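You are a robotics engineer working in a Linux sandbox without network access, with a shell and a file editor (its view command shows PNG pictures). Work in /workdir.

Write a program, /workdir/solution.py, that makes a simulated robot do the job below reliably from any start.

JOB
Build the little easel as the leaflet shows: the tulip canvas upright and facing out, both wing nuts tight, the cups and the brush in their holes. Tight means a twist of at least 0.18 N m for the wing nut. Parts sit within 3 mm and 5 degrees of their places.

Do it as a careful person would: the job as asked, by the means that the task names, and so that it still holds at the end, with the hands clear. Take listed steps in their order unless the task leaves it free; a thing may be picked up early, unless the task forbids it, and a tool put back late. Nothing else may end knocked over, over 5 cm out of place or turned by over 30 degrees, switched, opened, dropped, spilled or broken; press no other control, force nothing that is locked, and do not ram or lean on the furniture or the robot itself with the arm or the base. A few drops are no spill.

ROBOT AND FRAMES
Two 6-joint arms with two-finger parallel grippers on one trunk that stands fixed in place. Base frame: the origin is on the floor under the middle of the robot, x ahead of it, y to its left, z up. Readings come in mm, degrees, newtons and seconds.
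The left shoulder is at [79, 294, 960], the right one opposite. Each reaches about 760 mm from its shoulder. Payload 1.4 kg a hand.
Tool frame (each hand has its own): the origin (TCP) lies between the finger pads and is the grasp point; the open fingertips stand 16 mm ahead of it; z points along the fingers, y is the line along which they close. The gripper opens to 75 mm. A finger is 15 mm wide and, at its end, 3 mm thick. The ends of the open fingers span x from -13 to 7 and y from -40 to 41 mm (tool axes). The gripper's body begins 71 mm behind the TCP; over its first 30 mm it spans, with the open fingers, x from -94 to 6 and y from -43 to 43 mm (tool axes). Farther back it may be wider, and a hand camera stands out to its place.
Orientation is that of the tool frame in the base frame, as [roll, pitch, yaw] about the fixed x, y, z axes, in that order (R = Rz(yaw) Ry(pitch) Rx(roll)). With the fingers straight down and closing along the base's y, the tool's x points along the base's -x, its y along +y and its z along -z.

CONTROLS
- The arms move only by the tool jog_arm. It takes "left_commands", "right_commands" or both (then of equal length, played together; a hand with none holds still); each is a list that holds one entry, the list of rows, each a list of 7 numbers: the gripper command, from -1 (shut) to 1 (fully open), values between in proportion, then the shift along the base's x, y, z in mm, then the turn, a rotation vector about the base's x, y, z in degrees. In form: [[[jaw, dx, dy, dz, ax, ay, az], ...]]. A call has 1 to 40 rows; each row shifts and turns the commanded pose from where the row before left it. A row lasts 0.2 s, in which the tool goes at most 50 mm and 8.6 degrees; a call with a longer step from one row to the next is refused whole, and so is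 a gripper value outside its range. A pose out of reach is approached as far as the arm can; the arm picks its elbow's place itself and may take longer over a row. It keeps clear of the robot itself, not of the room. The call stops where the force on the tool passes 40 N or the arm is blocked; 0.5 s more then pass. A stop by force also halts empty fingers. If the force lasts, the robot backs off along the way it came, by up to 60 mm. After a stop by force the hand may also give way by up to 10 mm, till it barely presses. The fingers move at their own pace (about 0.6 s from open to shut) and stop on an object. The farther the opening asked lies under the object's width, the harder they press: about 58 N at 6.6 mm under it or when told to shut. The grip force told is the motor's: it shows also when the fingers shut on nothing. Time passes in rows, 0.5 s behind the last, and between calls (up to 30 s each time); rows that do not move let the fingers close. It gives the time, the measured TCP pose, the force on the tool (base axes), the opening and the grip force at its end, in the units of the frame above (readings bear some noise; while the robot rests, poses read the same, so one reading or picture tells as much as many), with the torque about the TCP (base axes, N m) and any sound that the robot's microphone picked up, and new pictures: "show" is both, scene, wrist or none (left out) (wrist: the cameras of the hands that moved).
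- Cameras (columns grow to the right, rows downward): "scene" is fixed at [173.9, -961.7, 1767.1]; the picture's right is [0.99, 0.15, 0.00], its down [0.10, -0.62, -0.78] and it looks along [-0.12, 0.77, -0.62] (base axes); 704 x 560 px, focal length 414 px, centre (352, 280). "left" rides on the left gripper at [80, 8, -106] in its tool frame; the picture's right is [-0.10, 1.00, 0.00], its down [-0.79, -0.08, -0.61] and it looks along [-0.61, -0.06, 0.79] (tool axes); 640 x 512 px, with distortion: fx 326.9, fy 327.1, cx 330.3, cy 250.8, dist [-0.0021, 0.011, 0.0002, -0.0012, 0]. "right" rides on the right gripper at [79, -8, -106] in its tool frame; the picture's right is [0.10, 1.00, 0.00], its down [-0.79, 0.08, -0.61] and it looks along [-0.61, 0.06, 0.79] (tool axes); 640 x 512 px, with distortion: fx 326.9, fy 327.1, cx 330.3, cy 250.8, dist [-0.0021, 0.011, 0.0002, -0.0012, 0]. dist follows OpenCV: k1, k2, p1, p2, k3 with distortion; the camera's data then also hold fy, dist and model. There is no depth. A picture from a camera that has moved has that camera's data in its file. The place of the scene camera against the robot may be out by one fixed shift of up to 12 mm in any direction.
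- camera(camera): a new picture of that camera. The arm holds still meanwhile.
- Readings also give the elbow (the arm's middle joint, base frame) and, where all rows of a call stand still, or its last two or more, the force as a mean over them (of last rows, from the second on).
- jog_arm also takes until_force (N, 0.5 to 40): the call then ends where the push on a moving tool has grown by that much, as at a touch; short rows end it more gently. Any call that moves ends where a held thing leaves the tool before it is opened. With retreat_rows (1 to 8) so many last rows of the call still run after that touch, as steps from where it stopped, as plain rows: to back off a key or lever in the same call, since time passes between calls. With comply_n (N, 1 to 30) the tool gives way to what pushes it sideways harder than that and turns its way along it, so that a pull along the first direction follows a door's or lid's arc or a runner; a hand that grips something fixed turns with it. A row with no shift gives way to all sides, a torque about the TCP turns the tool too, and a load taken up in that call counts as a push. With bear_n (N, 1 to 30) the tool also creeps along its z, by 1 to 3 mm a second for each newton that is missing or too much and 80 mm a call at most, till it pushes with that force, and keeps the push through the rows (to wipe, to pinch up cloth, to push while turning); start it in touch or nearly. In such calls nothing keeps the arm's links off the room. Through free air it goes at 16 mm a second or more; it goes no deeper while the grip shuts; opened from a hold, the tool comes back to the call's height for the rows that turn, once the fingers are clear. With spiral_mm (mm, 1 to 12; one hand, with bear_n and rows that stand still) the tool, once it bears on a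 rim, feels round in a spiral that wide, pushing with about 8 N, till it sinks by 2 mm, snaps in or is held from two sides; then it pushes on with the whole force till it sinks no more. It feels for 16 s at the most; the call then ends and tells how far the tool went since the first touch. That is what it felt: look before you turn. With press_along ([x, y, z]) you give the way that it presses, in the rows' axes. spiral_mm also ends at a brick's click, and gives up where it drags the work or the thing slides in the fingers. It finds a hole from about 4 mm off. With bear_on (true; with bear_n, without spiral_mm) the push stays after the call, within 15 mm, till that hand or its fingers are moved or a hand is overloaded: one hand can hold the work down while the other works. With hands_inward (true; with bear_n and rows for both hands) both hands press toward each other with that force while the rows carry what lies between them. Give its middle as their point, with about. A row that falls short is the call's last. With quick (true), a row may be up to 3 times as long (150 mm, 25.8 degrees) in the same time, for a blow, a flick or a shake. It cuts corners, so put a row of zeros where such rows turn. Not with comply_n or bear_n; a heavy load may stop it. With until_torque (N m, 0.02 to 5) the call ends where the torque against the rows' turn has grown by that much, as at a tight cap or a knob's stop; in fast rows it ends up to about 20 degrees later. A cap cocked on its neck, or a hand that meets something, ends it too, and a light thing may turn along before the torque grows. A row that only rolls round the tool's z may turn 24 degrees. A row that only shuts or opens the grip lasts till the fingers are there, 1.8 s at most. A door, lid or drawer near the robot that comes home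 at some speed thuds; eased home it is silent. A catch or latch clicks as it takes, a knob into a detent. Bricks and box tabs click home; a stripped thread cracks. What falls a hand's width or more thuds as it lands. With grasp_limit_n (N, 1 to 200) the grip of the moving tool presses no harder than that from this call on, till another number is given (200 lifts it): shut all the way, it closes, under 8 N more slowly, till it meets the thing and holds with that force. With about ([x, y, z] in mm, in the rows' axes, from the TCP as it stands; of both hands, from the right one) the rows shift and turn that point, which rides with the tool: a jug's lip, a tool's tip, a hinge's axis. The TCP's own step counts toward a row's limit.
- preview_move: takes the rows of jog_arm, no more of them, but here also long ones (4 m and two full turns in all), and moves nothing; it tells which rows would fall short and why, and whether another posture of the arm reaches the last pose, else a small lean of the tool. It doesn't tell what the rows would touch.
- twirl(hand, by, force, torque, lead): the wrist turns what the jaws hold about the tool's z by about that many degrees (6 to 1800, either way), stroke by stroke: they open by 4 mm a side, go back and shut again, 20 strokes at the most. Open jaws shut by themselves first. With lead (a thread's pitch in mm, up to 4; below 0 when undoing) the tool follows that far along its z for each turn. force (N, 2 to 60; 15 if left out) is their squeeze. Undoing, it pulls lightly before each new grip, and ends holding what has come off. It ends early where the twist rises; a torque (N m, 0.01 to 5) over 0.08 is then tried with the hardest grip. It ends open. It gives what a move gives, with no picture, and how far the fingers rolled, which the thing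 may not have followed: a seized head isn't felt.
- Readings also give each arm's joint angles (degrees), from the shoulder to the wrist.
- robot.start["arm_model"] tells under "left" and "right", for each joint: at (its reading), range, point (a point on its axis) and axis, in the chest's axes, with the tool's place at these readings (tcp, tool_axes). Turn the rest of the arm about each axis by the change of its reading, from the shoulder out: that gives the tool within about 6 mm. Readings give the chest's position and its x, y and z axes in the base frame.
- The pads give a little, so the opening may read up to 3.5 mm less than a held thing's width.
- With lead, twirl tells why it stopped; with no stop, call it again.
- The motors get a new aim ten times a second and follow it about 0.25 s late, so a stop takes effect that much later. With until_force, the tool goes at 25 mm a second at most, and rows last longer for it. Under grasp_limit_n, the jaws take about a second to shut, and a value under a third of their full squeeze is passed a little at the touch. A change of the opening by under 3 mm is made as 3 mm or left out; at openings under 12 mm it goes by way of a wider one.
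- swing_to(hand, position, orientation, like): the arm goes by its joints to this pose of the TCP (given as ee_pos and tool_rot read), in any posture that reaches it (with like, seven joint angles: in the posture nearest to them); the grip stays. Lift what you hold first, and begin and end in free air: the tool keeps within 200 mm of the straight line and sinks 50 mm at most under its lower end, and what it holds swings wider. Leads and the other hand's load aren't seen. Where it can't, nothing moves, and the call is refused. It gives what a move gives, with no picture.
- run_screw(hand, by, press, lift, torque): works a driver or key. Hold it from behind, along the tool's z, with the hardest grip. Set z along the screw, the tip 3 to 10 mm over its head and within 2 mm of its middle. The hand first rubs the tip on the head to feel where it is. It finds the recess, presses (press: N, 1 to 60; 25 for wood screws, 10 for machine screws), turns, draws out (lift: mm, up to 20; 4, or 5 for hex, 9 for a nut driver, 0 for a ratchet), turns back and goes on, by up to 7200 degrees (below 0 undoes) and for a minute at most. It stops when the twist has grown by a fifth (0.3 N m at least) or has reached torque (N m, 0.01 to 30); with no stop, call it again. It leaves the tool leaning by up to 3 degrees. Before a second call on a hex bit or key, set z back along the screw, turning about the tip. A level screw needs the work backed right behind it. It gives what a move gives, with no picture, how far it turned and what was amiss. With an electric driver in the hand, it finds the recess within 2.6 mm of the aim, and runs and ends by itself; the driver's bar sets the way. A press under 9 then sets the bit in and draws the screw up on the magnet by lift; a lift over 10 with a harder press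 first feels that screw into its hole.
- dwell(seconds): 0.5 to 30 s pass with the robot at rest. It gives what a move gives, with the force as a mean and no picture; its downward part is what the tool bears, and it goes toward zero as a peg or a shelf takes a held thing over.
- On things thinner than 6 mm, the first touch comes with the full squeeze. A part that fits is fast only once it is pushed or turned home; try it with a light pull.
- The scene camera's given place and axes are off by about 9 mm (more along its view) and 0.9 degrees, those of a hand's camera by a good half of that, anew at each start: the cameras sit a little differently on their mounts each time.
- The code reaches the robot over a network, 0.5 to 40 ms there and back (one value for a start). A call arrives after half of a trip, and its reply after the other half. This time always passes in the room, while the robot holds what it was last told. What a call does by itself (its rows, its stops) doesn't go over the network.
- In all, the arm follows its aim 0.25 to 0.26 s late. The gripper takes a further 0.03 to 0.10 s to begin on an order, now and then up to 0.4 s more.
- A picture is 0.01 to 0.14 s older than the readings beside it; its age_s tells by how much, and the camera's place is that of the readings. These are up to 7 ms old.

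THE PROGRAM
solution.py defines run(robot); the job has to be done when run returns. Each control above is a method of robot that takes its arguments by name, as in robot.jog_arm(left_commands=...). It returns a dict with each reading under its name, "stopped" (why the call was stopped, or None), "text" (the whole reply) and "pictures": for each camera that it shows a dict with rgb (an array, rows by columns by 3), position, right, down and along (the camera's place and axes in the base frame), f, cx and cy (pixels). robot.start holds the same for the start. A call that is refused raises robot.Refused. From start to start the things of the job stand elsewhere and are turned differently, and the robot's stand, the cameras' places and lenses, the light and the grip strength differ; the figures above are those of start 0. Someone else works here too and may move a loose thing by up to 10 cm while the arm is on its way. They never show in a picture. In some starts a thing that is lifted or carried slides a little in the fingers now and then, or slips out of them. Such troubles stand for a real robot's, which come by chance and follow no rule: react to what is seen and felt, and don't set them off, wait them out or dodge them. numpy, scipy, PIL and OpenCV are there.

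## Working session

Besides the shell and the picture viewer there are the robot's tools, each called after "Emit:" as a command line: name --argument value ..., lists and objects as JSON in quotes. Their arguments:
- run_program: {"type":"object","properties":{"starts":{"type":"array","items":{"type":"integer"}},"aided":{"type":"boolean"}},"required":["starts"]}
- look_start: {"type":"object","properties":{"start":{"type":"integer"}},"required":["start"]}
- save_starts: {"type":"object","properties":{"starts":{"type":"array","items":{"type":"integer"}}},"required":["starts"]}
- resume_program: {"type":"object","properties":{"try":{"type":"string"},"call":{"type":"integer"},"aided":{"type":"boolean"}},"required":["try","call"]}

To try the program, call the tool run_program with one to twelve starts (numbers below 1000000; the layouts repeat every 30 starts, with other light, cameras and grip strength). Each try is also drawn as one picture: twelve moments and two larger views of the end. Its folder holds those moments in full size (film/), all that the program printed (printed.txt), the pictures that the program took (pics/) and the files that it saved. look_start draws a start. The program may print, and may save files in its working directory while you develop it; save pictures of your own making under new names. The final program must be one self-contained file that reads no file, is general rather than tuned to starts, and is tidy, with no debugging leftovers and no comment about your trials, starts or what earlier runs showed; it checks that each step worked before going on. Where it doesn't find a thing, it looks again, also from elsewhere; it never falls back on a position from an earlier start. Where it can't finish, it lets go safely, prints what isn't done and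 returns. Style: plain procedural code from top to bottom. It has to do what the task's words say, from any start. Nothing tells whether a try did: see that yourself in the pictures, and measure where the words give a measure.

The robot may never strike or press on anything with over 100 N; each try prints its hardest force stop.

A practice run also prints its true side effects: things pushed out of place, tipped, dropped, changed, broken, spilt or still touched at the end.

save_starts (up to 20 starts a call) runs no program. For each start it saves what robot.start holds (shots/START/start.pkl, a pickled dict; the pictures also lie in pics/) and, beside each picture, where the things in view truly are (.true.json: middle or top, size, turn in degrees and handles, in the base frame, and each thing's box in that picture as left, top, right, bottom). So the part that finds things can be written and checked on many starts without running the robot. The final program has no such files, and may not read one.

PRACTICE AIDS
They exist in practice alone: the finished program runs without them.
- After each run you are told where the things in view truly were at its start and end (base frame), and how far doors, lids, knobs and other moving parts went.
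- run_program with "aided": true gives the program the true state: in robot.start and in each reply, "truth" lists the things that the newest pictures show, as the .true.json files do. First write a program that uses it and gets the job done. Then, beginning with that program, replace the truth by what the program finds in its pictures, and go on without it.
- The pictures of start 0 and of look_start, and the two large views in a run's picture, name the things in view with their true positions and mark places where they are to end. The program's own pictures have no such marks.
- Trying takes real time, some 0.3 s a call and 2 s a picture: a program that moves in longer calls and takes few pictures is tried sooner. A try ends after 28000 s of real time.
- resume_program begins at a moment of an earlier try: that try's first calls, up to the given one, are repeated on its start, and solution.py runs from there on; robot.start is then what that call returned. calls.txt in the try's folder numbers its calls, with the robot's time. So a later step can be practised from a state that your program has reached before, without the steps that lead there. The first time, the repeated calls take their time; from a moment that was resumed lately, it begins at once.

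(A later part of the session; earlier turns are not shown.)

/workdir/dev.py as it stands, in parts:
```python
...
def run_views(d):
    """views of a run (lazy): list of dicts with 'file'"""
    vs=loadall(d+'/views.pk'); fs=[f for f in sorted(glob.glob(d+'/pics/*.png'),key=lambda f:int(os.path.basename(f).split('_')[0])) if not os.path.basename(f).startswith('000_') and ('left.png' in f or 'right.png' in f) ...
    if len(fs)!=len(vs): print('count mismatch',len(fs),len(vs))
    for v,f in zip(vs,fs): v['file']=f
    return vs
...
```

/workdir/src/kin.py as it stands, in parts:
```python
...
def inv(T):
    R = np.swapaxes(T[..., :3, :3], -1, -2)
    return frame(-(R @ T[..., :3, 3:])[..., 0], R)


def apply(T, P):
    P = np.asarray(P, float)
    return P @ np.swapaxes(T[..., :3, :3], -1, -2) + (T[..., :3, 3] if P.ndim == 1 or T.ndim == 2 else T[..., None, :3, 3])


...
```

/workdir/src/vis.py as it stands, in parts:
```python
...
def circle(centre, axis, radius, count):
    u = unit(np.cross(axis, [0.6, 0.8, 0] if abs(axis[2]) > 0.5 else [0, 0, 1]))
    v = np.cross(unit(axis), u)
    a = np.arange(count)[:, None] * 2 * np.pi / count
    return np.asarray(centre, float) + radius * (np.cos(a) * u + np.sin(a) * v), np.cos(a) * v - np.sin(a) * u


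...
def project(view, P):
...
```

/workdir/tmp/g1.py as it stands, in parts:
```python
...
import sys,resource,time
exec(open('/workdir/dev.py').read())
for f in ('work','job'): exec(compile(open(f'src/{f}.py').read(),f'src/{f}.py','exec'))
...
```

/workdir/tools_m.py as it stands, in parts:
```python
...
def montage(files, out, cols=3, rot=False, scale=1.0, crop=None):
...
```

View /workdir/tmp/a.png

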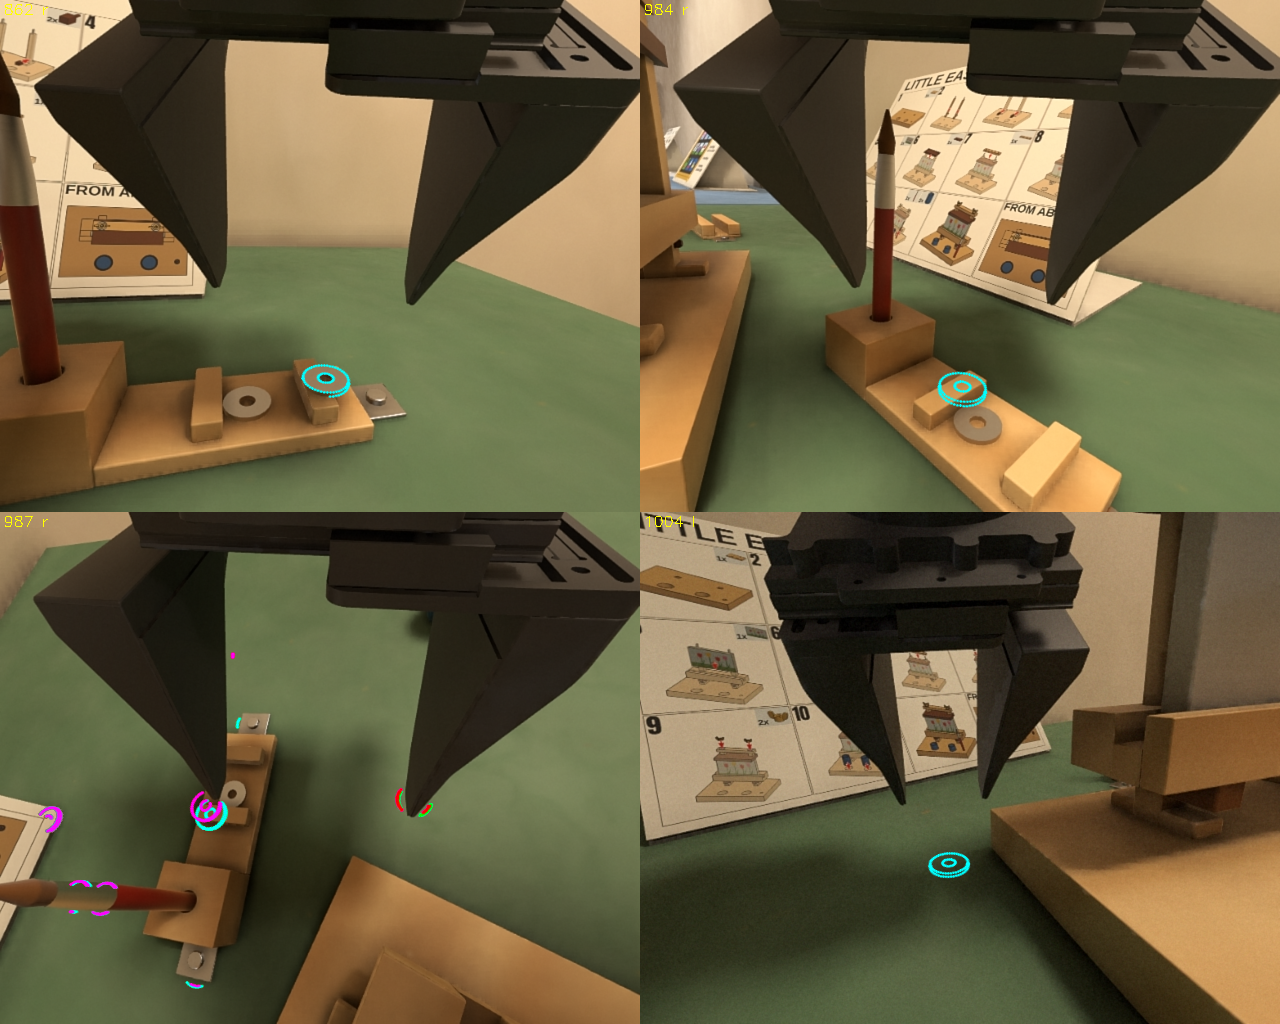

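```bash
cd /workdir && for s in 2 0 5 8 18 10 12 21; do echo $s $(stat -c %y runs/039_start$s/state_44.pk 2>/dev/null| cut -c12-19) $(stat -c %y runs/039_start$s/log.txt | cut -c12-19) $(stat -c %y runs/039_start$s/film.png | cut -c12-19); done; cat tmp/ed1.py; grep -l "slipped" runs/0[23]*/log.txt | xargs grep "slipped\|left the tool" | cut -c1-140; grep "slid in" runs/039*/log.txt | cut -c1-150
```

```text
2 03:30:47 03:53:51 00:00:00
0 03:45:36 00:00:00
5 03:30:21 03:35:32 00:00:00
8 03:30:26 03:59:58 00:00:00
18 03:30:27 03:54:13 00:00:00
10 03:32:20 00:00:00
12 03:30:48 03:48:52 00:00:00
21 03:30:46 03:48:50 00:00:00
import re
def sub(path, old, new, count=1):
    s=open(path).read()
    assert s.count(old)>=1, (path, old[:60])
    assert count!=1 or s.count(old)==1, ('many', path, old[:60])
    open(path,'w').write(s.replace(old,new))
def cut(path, start, end, new=''):
    s=open(path).read(); i=s.index(start); j=s.index(end,i) if end else len(s)
    open(path,'w').write(s[:i]+new+s[j:])
W,J,F,C,P='src/work.py','src/job.py','src/find.py','src/ctl.py','src/plan.py'
runs/039_start21/log.txt:[53] !! left stopped in row 23 (left hand): the held thing left the tool; the commanded pose is now the measured on
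runs/039_start21/log.txt:[53] TROUBLE the base slipped out of the fingers
runs/039_start8/log.txt:[135] !! right stopped in row 39 (right hand): the held thing left the tool; the commanded pose is now the measured 
runs/039_start8/log.txt:[135] TROUBLE the base slipped out of the fingers
runs/039_start0/log.txt:[293] slid in the hand 0.58 0.75 [ 0.72 -0.29  0.78  0.03  1.12 -0.11]
runs/039_start12/log.txt:[301] slid in the hand 0.71 0.87 [ 1.9  -0.87 -4.22  0.42  1.73 -0.83]
runs/039_start21/log.txt:[481] slid in the hand 0.35 0.71 [-2.13 -0.22 -0.35 -0.    1.23 -0.02]
runs/039_start8/log.txt:[229] slid in the hand 0.69 0.86 [-2.03  0.08  6.1  -0.21 -1.6  -0.13]
```

```bash
cd /workdir && python - <<'E'
exec(open('/workdir/dev.py').read())
d='runs/039_start10'
ims=[]
for v in run_views(d):
    if v['n'] in (16,18,37,39,43,46,49,61):
        im=cv2.imread(v['file'])
        for p in ((184,53,748),(160,121,748)):
            u=project(v,apply(inv(v['pose']),np.array(p,float))); cv2.circle(im,tuple(int(x) for x in u),25,(0,255,255),1)
        im=np.ascontiguousarray(im[::-1,::-1]); cv2.putText(im,str(v['n']),(3,20),0,.7,(0,255,255),2); ims.append(cv2.resize(im,None,fx=.7,fy=.7,interpolation=cv2.INTER_AREA))
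montage(ims,'tmp/a.png',4)
E
cat tmp/g1.py tmp/g3.py tmp/g4.py
```

```text
# offline survey check: python tmp/g1.py DIR...
import sys,resource,time
exec(open('/workdir/dev.py').read())
for f in ('work','job'): exec(compile(open(f'src/{f}.py').read(),f'src/{f}.py','exec'))
LOG=[]
def log(*a): LOG.append(a)
def log_fit(*a): pass
TRUE={'easel base':('base',(0,0,-13)),'easel upright':('upright',(0,0,82.5)),'ledge peg':('peg',(0,-1,0)),'canvas ledge':('ledge',(0,-10.25,13)),'tulip canvas':('canvas',(0,0,45)),
'canvas clamp':('clamp',(0,-14.6,6)),'easel crossbar':('crossbar',(0,0,6)),'washer':('washer',(0,0,1)),'wing nut':('nut',(0,0,8)),'dipper cup':('cup',(0,0,21)),'red paintbrush':('brush',(0,0,65))}
def prepare(d,count=12):
    vs=run_views(d); S.clear()
    S.update(sights=[],marks=[],errors={h:ARM_USUAL.copy() for h in SIDE},mount={},things={},held=None,blank={},doubts=set(),failed=[],keep_off=[],table=np.array([[100,-820],[860,840]]),prepared=0,done=0,unchecked=None,upset=False)
    now={}
    for h in SIDE:
        P=posture(h,250,480,1000,30,10); now.update({h+'_ee_pos':P[:3,3],h+'_tool_rot':Rotation.from_matrix(P[:3,:3]).as_euler('xyz',degrees=True),h+'_opening':75})
    S['now']=now
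    tr={}
    for v in vs:
        for t in v['truth'] or []: tr[(t['name'],tuple(t['centre']))]=t
    use=[]
    for h in SIDE:
        own=[v for v in vs if v['hand']==h]; S['mount'][h]=own[3]['mount']; use+=own[3:(9 if int(d[5:8])<37 else 10)]
    rest=[v for v in vs if not any(v is u for u in use) and v['n']>use[-1]['n']]
    views=[full(v) for v in use]
    for v in views: v['pose']=camera_pose(v['hand'],v['q'])
    find_table(views); learn_from_base(views); find_table(views)
    return views,list(tr.values()),rest
def report(tr):
    b=[t for t in tr if t['name']=='easel base'][0]; Wt=shift(*b['centre'])@shift(z=13)@rz(b['yaw']); X=Wt@inv(S['things']['base']['pose']); out=[]
    for n,t in S['things'].items():
        c=[(k,v[1]) for k,v in TRUE.items() if v[0]==t['kind']]
        if c:
            p=apply(X@t['pose'],c[0][1]); own=[q for q in tr if q['name']==c[0][0]]
            e=min([norm(p-q['centre']) for q in own]+[999])
            if e>(4 if t['kind']!='washer' else 14): out.append('%s off %.0f'%(n,e))
    return out
if __name__=='__main__':
  for d in sys.argv[1:]:
    t0=time.time(); LOG.clear(); views,tr,rest=prepare(d)
    for name in SOUGHT:
        locate(views,name)
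        if name in S['things']: add_contents(name,views)
    print(d[5:],'missing',[n for n in SOUGHT if n not in S['things']],report(tr),S['table'].ravel(),'%.0fs %dMB'%(time.time()-t0,resource.getrusage(0).ru_maxrss/1000),flush=True)
    print('    ',' '.join('%s%.2f/%.2f'%(a[1][:3],*a[2]) for a in LOG if a[0]=='locate' and len(a)>2))
import sys; args=sys.argv[1:]; __name__='x'
exec(open('/workdir/tmp/g1.py').read())
views,tr,rest=prepare(args[0]); name=args[1]; kind=name.split()[0]
for n in SOUGHT:
    if n.split()[0]==kind: break
    locate(views,n)
    if n in S['things']: add_contents(n,views)
ims=[]
for score,poses in guesses(views,kind,KINDS[kind]['rest'],5):
    masks=[covered(v) for v in views]; points=KINDS[kind]['model']['points']
    shown = [np.sqrt(pixels(view, apply(poses[0], points), mask)[1].clip(0)).sum() for view, mask in zip(views, masks)]
    best = [views[k] for k in np.argsort(shown)[-3:]]
    S['things'][name]=new_thing(kind,poses[0]); judge(best,name,5); s=judge(best,name,2); rs=[sight(v,name,2) for v in best]
    print(score,poses[0][:2,3],yaw_of(poses[0]),s,[(r['count'],round(float(r['support']),2)) for r in rs])
    if len(ims)<9: ims+=[draw(v,[(KINDS[kind]['model'],r['C'])],300) for v,r in zip(best,rs) if r['count']]
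    del S['things'][name]
montage(ims,'tmp/a.png',3); print(resource.getrusage(0).ru_maxrss)
import sys; __name__='x'
exec(open('/workdir/tmp/g1.py').read())
for d in sorted(glob.glob('runs/034_*')+glob.glob('runs/03[678]_*')):
    fs=sorted(glob.glob(d+'/state_*.pk'),key=lambda f:int(f.split('_')[-1][:-3]))
    if not fs: continue
    s,now,extra=pickle.load(open(fs[0],'rb')); S.clear(); S.update(s); S['done']=0; k=int(d.split('start')[1])%30
    tr={}
    for v in loadall(d+'/views.pk')[:24]:
        for t in v['truth'] or []: tr[(t['name'],tuple(t['centre']))]=t
    th={n:(easel(t['pose']) if n=='base' else new_thing(t['kind'],t['pose'])) for n,t in S['things'].items()}; th['stand']['model']=STAND
    pickle.dump((th,S['table']),open(f'layouts/{k}.pk','wb'))
    print(d[5:],len(th),report(list(tr.values())),round(float(yaw_of(th['canvas']['pose']))),th['leaflet']['pose'][:2,3].round(),round(float(yaw_of(th['leaflet']['pose']))),S['table'].ravel().round())
```

View /workdir/tmp/a.png

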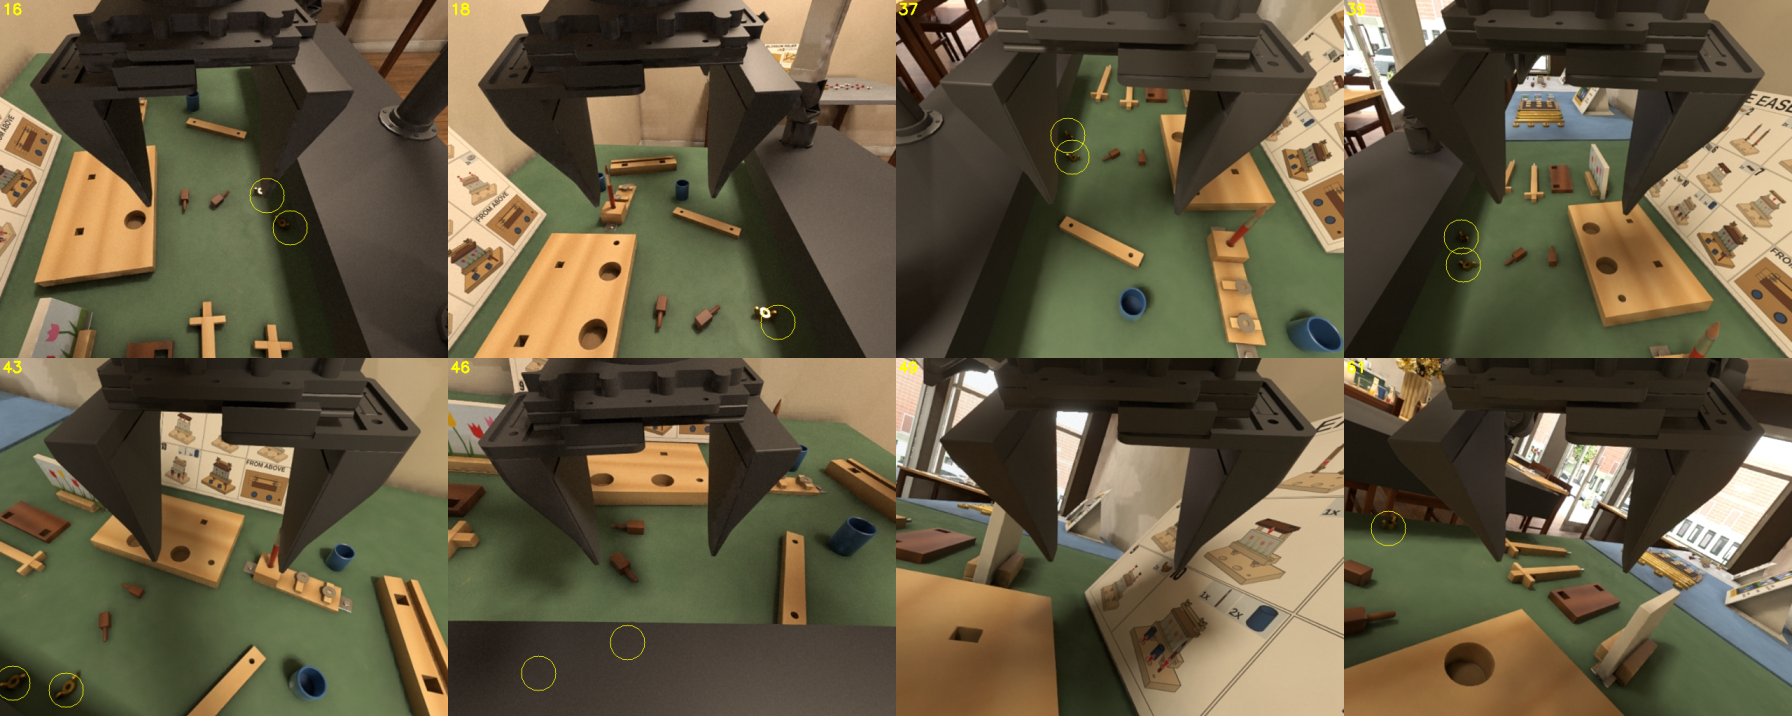

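```bash
cd /workdir && wc -l src/*.py && cat build.sh && cat tmp/ed1.py
```

```text
   222 src/ctl.py
    28 src/dev0.py
    29 src/dev1.py
    65 src/dev2.py
    21 src/dev3.py
     9 src/dev4.py
    44 src/devlog.py
   259 src/find.py
   327 src/job.py
   184 src/kin.py
    61 src/models.py
    54 src/parts.py
   116 src/plan.py
    20 src/t1.py
    59 src/t2.py
    24 src/t3.py
    16 src/t4.py
     7 src/t5.py
    33 src/t6.py
    53 src/t7.py
   258 src/vis.py
   920 src/work.py
  2809 total
#!/bin/bash
cd /workdir/src; cat kin.py vis.py models.py parts.py devlog.py ctl.py plan.py work.py "$@" > ../solution.py
cd ..; python lint.py
import re
def sub(path, old, new, count=1):
    s=open(path).read()
    assert s.count(old)>=1, (path, old[:60])
    assert count!=1 or s.count(old)==1, ('many', path, old[:60])
    open(path,'w').write(s.replace(old,new))
def cut(path, start, end, new=''):
    s=open(path).read(); i=s.index(start); j=s.index(end,i) if end else len(s)
    open(path,'w').write(s[:i]+new+s[j:])
W,J,F,C,P='src/work.py','src/job.py','src/find.py','src/ctl.py','src/plan.py'
```

```bash
cd /workdir && cat src/kin.py src/vis.py
```

```text
import contextlib
import functools
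import itertools

import cv2
import numpy as np
from scipy.spatial import ConvexHull
from scipy.spatial.transform import Rotation

GAMMA = 2.2
TABLE = 740.0
UP = np.array([0.0, 0.0, 1.0])
DOWN = np.diag([-1.0, 1.0, -1.0])
SIDE = {'left': 1.0, 'right': -1.0}
OTHER = {'left': 'right', 'right': 'left'}
Q_LOW = np.array([-148.0, -88.0, 2.0, -88.0, 2.0, -118.0])
Q_HIGH = np.array([173.0, 118.0, 175.0, 88.0, 178.0, 118.0])
STIFFNESS = np.array([1.4, 1.4, 1.4, 0.175, 0.175, 0.175])
WRIST = np.array([-44.0, 0.0, -166.3])
S = {}


# ---------------------------------------------------------------- rigid motions (mm, degrees; all take stacks)

def unit(v):
    v = np.asarray(v, float)
    return v / (np.linalg.norm(v, axis=-1, keepdims=True) + 1e-12)


def norm(v):
    return np.linalg.norm(v, axis=-1)


def rot(v):
    return Rotation.from_rotvec(np.array(v, float), degrees=True).as_matrix()


def rotvec(R):
    return Rotation.from_matrix(np.array(R)).as_rotvec(degrees=True)


def about(axis, angle):
    a = np.radians(angle)
    i, j = (axis + 1) % 3, (axis + 2) % 3
    T = np.zeros(np.shape(a) + (4, 4))
    T[..., axis, axis] = T[..., 3, 3] = 1
    T[..., i, i] = T[..., j, j] = np.cos(a)
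    T[..., j, i] = np.sin(a)
    T[..., i, j] = -np.sin(a)
    return T


rx, ry, rz = (functools.partial(about, axis) for axis in range(3))


def frame(p=(0, 0, 0), R=np.eye(3)):
    T = np.zeros(np.broadcast_shapes(np.shape(p)[:-1], np.shape(R)[:-2]) + (4, 4))
    T[..., :3, :3], T[..., :3, 3], T[..., 3, 3] = R, p, 1
    return T


def shift(x=0.0, y=0.0, z=0.0):
    return frame(np.stack(np.broadcast_arrays(x, y, z), -1))


def inv(T):
    R = np.swapaxes(T[..., :3, :3], -1, -2)
    return frame(-(R @ T[..., :3, 3:])[..., 0], R)


def apply(T, P):
    P = np.asarray(P, float)
    return P @ np.swapaxes(T[..., :3, :3], -1, -2) + (T[..., :3, 3] if P.ndim == 1 or T.ndim == 2 else T[..., None, :3, 3])


def twist(x):
    return frame(x[..., :3], rot(x[..., 3:]))


def untwist(T):
    return np.concatenate([T[..., :3, 3], rotvec(T[..., :3, :3])], -1)


def adjoint(T):
    """Turns a small shift and turn in the frame T into one in the frame that T is given in."""
    R = T[:3, :3]
    return np.block([[R, np.radians(np.cross(T[:3, 3], R.T).T)], [np.zeros((3, 3)), R]])


def gap(A, B):
    """The shift and the turn, both in the outer frame's axes, that take A to B."""
    return np.concatenate([B[..., :3, 3] - A[..., :3, 3], rotvec(B[..., :3, :3] @ np.swapaxes(A[..., :3, :3], -1, -2))], -1)


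def between(A, B, count):
    d = gap(A, B) * np.arange(1, count + 1)[:, None] / count
    return frame(A[:3, 3] + d[:, :3], rot(d[:, 3:]) @ A[:3, :3])


def yaw_of(T):
    return np.degrees(np.arctan2(T[..., 1, 0], T[..., 0, 0]))


def wrap(angle, period=360.0):
    return (angle + period / 2) % period - period / 2


# ---------------------------------------------------------------- the arms

def chain(hand, q):
    """The frames of the six joints and of the tool."""
    s = SIDE[hand]
    links = [shift(60, 300 * s, 960) @ rz(-s * q[..., 0])]
    for step in (shift(20) @ ry(q[..., 1]), shift(z=264) @ ry(q[..., 2] - 90), shift(245, 0, 60) @ ry(q[..., 3] - 90),
                 shift(z=-74) @ rx(s * (q[..., 4] - 90)), rz(s * q[..., 5]), frame([-44, 0, -166.3], DOWN)):
        links.append(links[-1] @ step)
    return links


def forward(hand, q):
    return chain(hand, q)[-1]


def joints(hand, T):
    """The joint angles for a tool pose, and how far (degrees) they stay inside their limits."""
    s = SIDE[hand]
    w = apply(T, WRIST) - [60, 300 * s, 960]
    head = np.degrees(np.arctan2(w[..., 1], w[..., 0]))
    M = (rz(-head) @ T)[..., :3, :3] @ DOWN
    pitch = np.arctan2(M[..., 0, 2], M[..., 2, 2])
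    side = np.degrees(np.arcsin(np.clip(-M[..., 1, 2], -1, 1)))
    roll = np.degrees(np.arctan2(M[..., 1, 0], M[..., 1, 1]))
    r = np.hypot(w[..., 0], w[..., 1]) - 20 + 74 * np.sin(pitch)
    z = w[..., 2] + 74 * np.cos(pitch)
    d, fore = np.hypot(r, z), np.hypot(245, 60)
    bend = np.arccos(np.clip((d * d - 264 ** 2 - fore ** 2) / (2 * 264 * fore), -1, 1))
    q2 = np.degrees(np.arctan2(r, z) - np.arctan2(fore * np.sin(bend), 264 + fore * np.cos(bend)))
    q3 = np.degrees(bend + np.arctan2(60, 245))
    q = np.stack([-s * head, q2, q3, np.degrees(pitch) + 180 - q2 - q3, 90 + s * side, s * roll], -1)
    return q, (512 - d) * 0.5


def joint_axes(hand, links):
    s = SIDE[hand]
    picks = ((2, -s), (1, 1), (1, 1), (1, 1), (0, s), (2, s))
    return np.stack([sign * link[..., :3, k] for link, (k, sign) in zip(links, picks)], -2)


def weight_torques(hand, q):
    """The torques (N m) that the arm's own weight puts on its joints."""
    links = chain(hand, q)
    at = np.stack([link[..., :3, 3] for link in links[:6]], -2)
    masses = [((at[..., j, :] + at[..., j + 1, :]) / 2, kg, j) for j, kg in ((1, 1.4), (2, 1.0), (3, 0.45))]
    moment = 0
    for centre, kg, last in masses + [(apply(links[6], [-40, 0, -100]), 0.9, 5)]:
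        moment = moment + np.cross(centre[..., None, :] - at, -0.00981 * kg * UP) * (np.arange(6) <= last)[:, None]
    return (joint_axes(hand, links) * moment).sum(-1)


# An arm's errors: 6 joint offsets, 6 joint compliances, the shoulder's shift and the camera's shift and turn.
ARM_USUAL = np.array([0] * 6 + [0, 0.02, 0.08, 0.45, 0.45, 0] + [0] * 9)
ARM_SPREAD = np.array([0.5, 0.8, 0.8, 2, 1.5, 3] + [1e-3, 0.02, 0.08, 0.2, 0.3, 1e-3] + [6, 3, 3] + [0.4, 0.4, 0.7, 0.2, 0.2, 0.15])


def true_joints(hand, q):
    errors = S['errors'][hand]
    return q + errors[:6] + errors[6:12] * weight_torques(hand, q + errors[:6])


def true_pose(hand, q):
    """Where the tool truly is when the motors read q."""
    return frame(S['errors'][hand][12:15]) @ forward(hand, true_joints(hand, q))


def solve_arm(hand, T):
    """The motors' readings that truly put the tool at T, and their slack to the limits."""
    errors = S['errors'][hand]
    q, stretch = joints(hand, frame(-errors[12:15]) @ T)
    q = q - errors[:6] - errors[6:12] * weight_torques(hand, q)
    return q, np.minimum(np.minimum(q - Q_LOW, Q_HIGH - q).min(-1), stretch)


def camera_pose(hand, q):
    return true_pose(hand, q) @ S['mount'][hand] @ twist(S['errors'][hand][15:])


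def solid(points):
    """A convex body: its corners and its bounding planes."""
    points = np.asarray(points, float)
    hull = ConvexHull(points)
    return {'corners': points[hull.vertices], 'planes': np.unique(hull.equations.round(4), axis=0)}


def outline(corners, closed=True):
    corners = np.asarray(corners, float)
    count = len(corners) if closed else len(corners) - 1
    return {'lines': [(corners[i], corners[(i + 1) % len(corners)]) for i in range(count)]}


def window(x0, x1, y0, y1, z):
    return outline([(x0, y0, z), (x1, y0, z), (x1, y1, z), (x0, y1, z)])


def block(x0, x1, y0, y1, z0, z1):
    posts = [(np.array([x, y, z0], float), np.array([x, y, z1], float)) for x in (x0, x1) for y in (y0, y1)]
    return {'solids': [solid([p for post in posts for p in post])],
            'lines': window(x0, x1, y0, y1, z0)['lines'] + window(x0, x1, y0, y1, z1)['lines'] + posts}


def prism(corners, offset):
    """A flat convex outline pulled out by offset."""
    near, far = np.asarray(corners, float), np.asarray(corners, float) + offset
    return {'solids': [solid(np.vstack([near, far]))], 'lines': outline(near)['lines'] + outline(far)['lines']}


def circle(centre, axis, radius, count):
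    u = unit(np.cross(axis, [0.6, 0.8, 0] if abs(axis[2]) > 0.5 else [0, 0, 1]))
    v = np.cross(unit(axis), u)
    a = np.arange(count)[:, None] * 2 * np.pi / count
    return np.asarray(centre, float) + radius * (np.cos(a) * u + np.sin(a) * v), np.cos(a) * v - np.sin(a) * u


def ring(centre, radius, axis=(0, 0, 1)):
    return {'rings': [(centre, axis, radius)]}


def rod(a, b, radius, ends=(0, 1)):
    a, b = np.asarray(a, float), np.asarray(b, float)
    axis = unit(b - a)
    return {'solids': [solid(np.vstack([circle(c, axis, radius, 14)[0] for c in (a, b)]))],
            'rings': [((a, b)[i], axis, radius) for i in ends], 'rods': [(a, b, radius)]}


def shape(step, *pieces):
    """Joins pieces into a model and samples its edges every step mm."""
    model = {key: [x for piece in pieces for x in piece.get(key, [])] for key in ('solids', 'lines', 'rings', 'rods')}
    points, tangents, ids = [], [], []
    for a, b in model['lines']:
        length = np.linalg.norm(b - a)
        margin = min(1.5, 0.3 * length)
        t = np.linspace(margin, length - margin, int(np.clip(length / step, 4, 30)))[:, None]
        points.append(a + t * unit(b - a))
        tangents.append(unit(b - a) + 0 * t)
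    for centre, axis, radius in model['rings']:
        p, t = circle(centre, axis, radius, int(np.clip(6.3 * radius / step, 16, 48)))
        points.append(p)
        tangents.append(t)
    model['ids'] = np.concatenate([np.full(len(p), i) for i, p in enumerate(points)])
    model.update(points=np.vstack(points), tangents=np.vstack(tangents), step=step)
    return model


def joined(*members):
    """One model made of (model, pose) pairs."""
    return {'points': np.vstack([apply(T, model['points']) for model, T in members]),
            'tangents': np.vstack([model['tangents'] @ T[:3, :3].T for model, T in members]),
            'ids': np.concatenate([model['ids'] + 100 * k for k, (model, T) in enumerate(members)]), 'step': 2,
            'solids': [solid(apply(T, body['corners'])) for model, T in members for body in model['solids']],
            'rods': [(apply(T, a), apply(T, b), radius) for model, T in members for a, b, radius in model['rods']]}


def hidden(points, eye, solids, margin):
    """Which points a solid (grown by margin) hides from the eye; all in the solids' frame."""
    out = np.zeros(len(points), bool)
    for body in solids:
        n, d = body['planes'][:, :3], body['planes'][:, 3] - margin
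        rate = n @ (points - eye).T + 1e-9
        t = -(n @ eye + d)[:, None] / rate
        out |= np.maximum(np.where(rate < 0, t, 0).max(0), 0) < np.minimum(np.where(rate > 0, t, 1).min(0), 1)
    return out


def project(view, P):
    x, y = P[..., 0] / np.maximum(P[..., 2], 1), P[..., 1] / np.maximum(P[..., 2], 1)
    k1, k2, p1, p2, k3 = view['dist']
    r2 = np.minimum(x * x + y * y, 3)
    g = 1 + r2 * (k1 + r2 * (k2 + r2 * k3))
    return np.stack([view['cx'] + view['fx'] * (x * g + 2 * p1 * x * y + p2 * (r2 + 2 * x * x)),
                     view['cy'] + view['fy'] * (y * g + 2 * p2 * x * y + p1 * (r2 + 2 * y * y))], -1)


def sample(image, uv):
    flat = uv.reshape(-1, 2).astype(np.float32)
    size = len(flat)
    flat = np.vstack([flat, np.zeros((-size % 1000, 2), np.float32)]).reshape(-1, 1000, 2)
    out = cv2.remap(image, flat, None, cv2.INTER_LINEAR, borderMode=cv2.BORDER_REPLICATE)
    return out.reshape(-1, *image.shape[2:])[:size].reshape(*uv.shape[:-1], *image.shape[2:])


def make_view(picture):
    rgb = np.asarray(picture['rgb'])
    light = (cv2.GaussianBlur(np.float32(rgb), (0, 0), 0.7) / 255) ** GAMMA
    level = cv2.GaussianBlur(light.mean(2), (0, 0), 2.5)[..., None] + 0.16 ** GAMMA
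    gx = cv2.Scharr(light, -1, 1, 0) / 32 / level / GAMMA
    gy = cv2.Scharr(light, -1, 0, 1) / 32 / level / GAMMA
    return {'rgb': rgb, 'gx': gx, 'gy': gy, 'fx': picture['f'], 'fy': picture.get('fy', picture['f']),
            'cx': picture['cx'], 'cy': picture['cy'], 'dist': picture.get('dist', np.zeros(5)),
            'blocked': np.zeros(rgb.shape[:2], np.uint8)}


def contour(view, model, C, others=()):
    """The model's visible edge points and tangents (model frame) for its pose C in the camera's frame."""
    eye = inv(C)[:3, 3]
    points, tangents, ids = [model['points']], [model['tangents']], [model['ids']]
    for k, (a, b, radius) in enumerate(model['rods']):
        axis, length = unit(b - a), np.linalg.norm(b - a)
        away = (eye - a) - axis * ((eye - a) @ axis)
        c = min(radius / (np.linalg.norm(away) + 1e-9), 1)
        t = np.linspace(1, length - 1, int(np.clip(length / model['step'], 5, 30)))[:, None]
        for sign in (-1, 1):
            points.append(a + t * axis + radius * (c * unit(away) + sign * np.sqrt(1 - c * c) * np.cross(axis, unit(away))))
            tangents.append(axis + 0 * t)
            ids.append(np.full(len(t), 1000 + 2 * k + (sign > 0)))
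    points, tangents, ids = np.vstack(points), np.vstack(tangents), np.concatenate(ids)
    P = apply(C, points)
    uv = project(view, P)
    height, width = view['blocked'].shape
    keep = (P[:, 2] > 20) & (uv > 4).all(1) & (uv < [width - 5, height - 5]).all(1)
    keep &= np.linalg.norm(np.cross(tangents, unit(points - eye)), axis=1) > 0.2
    keep[keep] = ~hidden(points[keep], eye, model['solids'], -0.15)
    for other, D in others:
        back = inv(D)
        keep[keep] = ~hidden(apply(back, P[keep]), back[:3, 3], other['solids'], other.get('margin', -0.15))
    keep[keep] = view['blocked'][uv[keep, 1].astype(int), uv[keep, 0].astype(int)] == 0
    return points[keep], tangents[keep], ids[keep]


def image_edges(view, C, points, tangents):
    uv = project(view, apply(C, points))
    along = unit(project(view, apply(C, points + 0.2 * tangents)) - uv)
    return uv, np.stack([-along[:, 1], along[:, 0]], 1)


def strength(view, uv, normal):
    gx, gy = sample(view['gx'], uv), sample(view['gy'], uv)
    nx, ny = np.float32(normal[..., :1]), np.float32(normal[..., 1:])
    return [np.sqrt(np.einsum('...k,...k', part, part) / 3) for part in (gx * nx + gy * ny, gy * nx - gx * ny)]


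def find_edges(view, uv, normal, reach):
    """For each point the offsets (px) and weights of the picture's edges along its normal."""
    s = np.arange(-reach - 1, reach + 1.01, 1.0)
    across, along = strength(view, uv[:, None] + s[:, None] * normal[:, None], normal[:, None])
    a, b, c = across[:, :-2], across[:, 1:-1], across[:, 2:]
    peak = (b > a) & (b >= c) & (b > 1.5 * along[:, 1:-1])
    offsets = s[1:-1] + np.clip(0.5 * (a - c) / np.minimum(a - 2 * b + c, -1e-9), -0.5, 0.5)
    return offsets, peak * np.clip((b - 0.012) / 0.07, 0, 1)


def slope(view, C, points, normal):
    """How the points' offsets along their normals change with a shift (mm) and turn (deg) in the model's frame."""
    P = apply(C, points)
    gx, gy = view['fx'] * normal[:, 0] / P[:, 2], view['fy'] * normal[:, 1] / P[:, 2]
    g = np.stack([gx, gy, -(gx * P[:, 0] + gy * P[:, 1]) / P[:, 2]], 1) @ C[:3, :3]
    return np.hstack([g, np.radians(np.cross(points, g))])


def best_shift(view, model, C, reach, others=()):
    """Moves the model across the picture by up to reach px to where its edges find most support."""
    points, tangents, _ = contour(view, model, C, others)
    if len(points) < 8:
        return C
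    pick = slice(None, None, max(1, len(points) // 150))
    uv, normal = image_edges(view, C, points[pick], tangents[pick])
    s = np.arange(-reach, reach + 0.1, 1.5)
    shifts = np.stack(np.meshgrid(s, s), -1).reshape(-1, 2)
    across, along = strength(view, uv + shifts[:, None], normal)
    score = np.clip(across - along, 0, 0.1).mean(1) * (1 - 0.15 * (shifts ** 2).sum(1) / reach ** 2)
    du, dv = shifts[score.argmax()]
    middle = apply(C, points.mean(0))
    goal = middle + np.array([du / view['fx'], dv / view['fy'], 0]) * middle[2]
    axis = np.cross(unit(middle), unit(goal))
    return frame(R=rot(np.degrees(axis))) @ C


def fit(view, model, C, spread, others=(), widths=(4, 2.5, 1.5, 1, 0.8), prior=None):
    """Fits the model's pose in the camera's frame to the picture's edges; spread is the prior's (mm, deg)."""
    prior = C if prior is None else prior
    hold = np.diag(1 / np.square(spread)) if np.ndim(spread) == 1 else spread
    result = {'C': C, 'support': 0.0, 'count': 0, 'info': np.zeros((6, 6))}
    for width in widths:
        points, tangents, ids = contour(view, model, C, others)
        if len(points) < 8:
            return result
        uv, normal = image_edges(view, C, points, tangents)
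        offsets, weights = find_edges(view, uv, normal, int(2.5 * width + 1))
        J = slope(view, C, points, normal)
        away = untwist(inv(prior) @ C)
        x = np.zeros(6)
        for _ in range(4):
            w = weights * np.exp(-0.5 * ((offsets - (J @ x)[:, None]) / width) ** 2)
            total = w.sum(1)
            goal = (w * offsets).sum(1) / (total + 1e-9)
            trust = total / (total + 0.3)
            info = (J * trust[:, None]).T @ J / 2.0
            x = np.linalg.solve(info + hold, J.T @ (trust * goal) / 2.0 - hold @ away)
        C = C @ twist(x)
    near = (np.minimum(2 * weights, 1) * (np.abs(offsets - (J @ x)[:, None]) < 1.3)).max(1)
    return {'C': C, 'support': near.mean(), 'count': len(points), 'info': info,
            'ids': ids, 'miss': goal - J @ x, 'trust': trust, 'J': J, 'points': points}


def cover(view, model, C, grow=0, mask=None):
    """The picture's pixels that the model's bodies cover."""
    mask = np.zeros(view['blocked'].shape, np.uint8) if mask is None else mask
    own = np.zeros_like(mask)
    for body in model['solids']:
        P = apply(C, body['corners'])
        if P[:, 2].min() > 5:
            uv = np.clip(project(view, P), -2000, 2500)
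            cv2.fillConvexPoly(own, cv2.convexHull(np.round(uv * 4).astype(np.int32)), 1, shift=2)
    if grow:
        kernel = cv2.getStructuringElement(cv2.MORPH_ELLIPSE, (2 * abs(grow) + 1,) * 2)
        own = cv2.dilate(own, kernel) if grow > 0 else cv2.erode(own, kernel)
    return mask | own


def fit_views(items, C, spread, widths=(3, 2, 1.5, 1, 0.8)):
    """Fits one pose to several (view, model) pairs."""
    prior, hold = C, np.diag(1 / np.square(spread))
    for width in widths:
        results = [fit(view, model, C, spread, widths=(width,)) for view, model in items]
        info = sum(r['info'] for r in results)
        pull = sum((r['info'] + hold) @ untwist(inv(C) @ r['C']) for r in results)
        C = C @ twist(np.linalg.solve(info + hold, pull - hold @ untwist(inv(prior) @ C)))
    return C, np.mean([r['support'] for r in results])


def find_mount(hand, views):
    """Where the hand's camera truly sits, from the fingers' outline at several openings."""
    C = inv(mount(hand))
    across, deep = np.arange(-11, 11.1, 1.0), np.arange(-21, 21.1, 1.5)
    shifts = np.stack(np.meshgrid(across, across, deep), -1).reshape(-1, 3)
    items = [(view, finger_edges(hand, view['opening'])) for view in views]
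    score = 0
    for view, model in items:
        points, tangents = model['points'][::4], model['tangents'][::4]
        normal = image_edges(view, C, points, tangents)[1]
        a, b = strength(view, project(view, apply(C, points) + shifts[:, None]), normal)
        score = score + np.clip(a - b, 0, 0.15).mean(1)
    C, support = fit_views(items, frame(shifts[score.argmax()]) @ C, [3, 3, 3, 0.5, 0.5, 0.5])
    return inv(C), support
```

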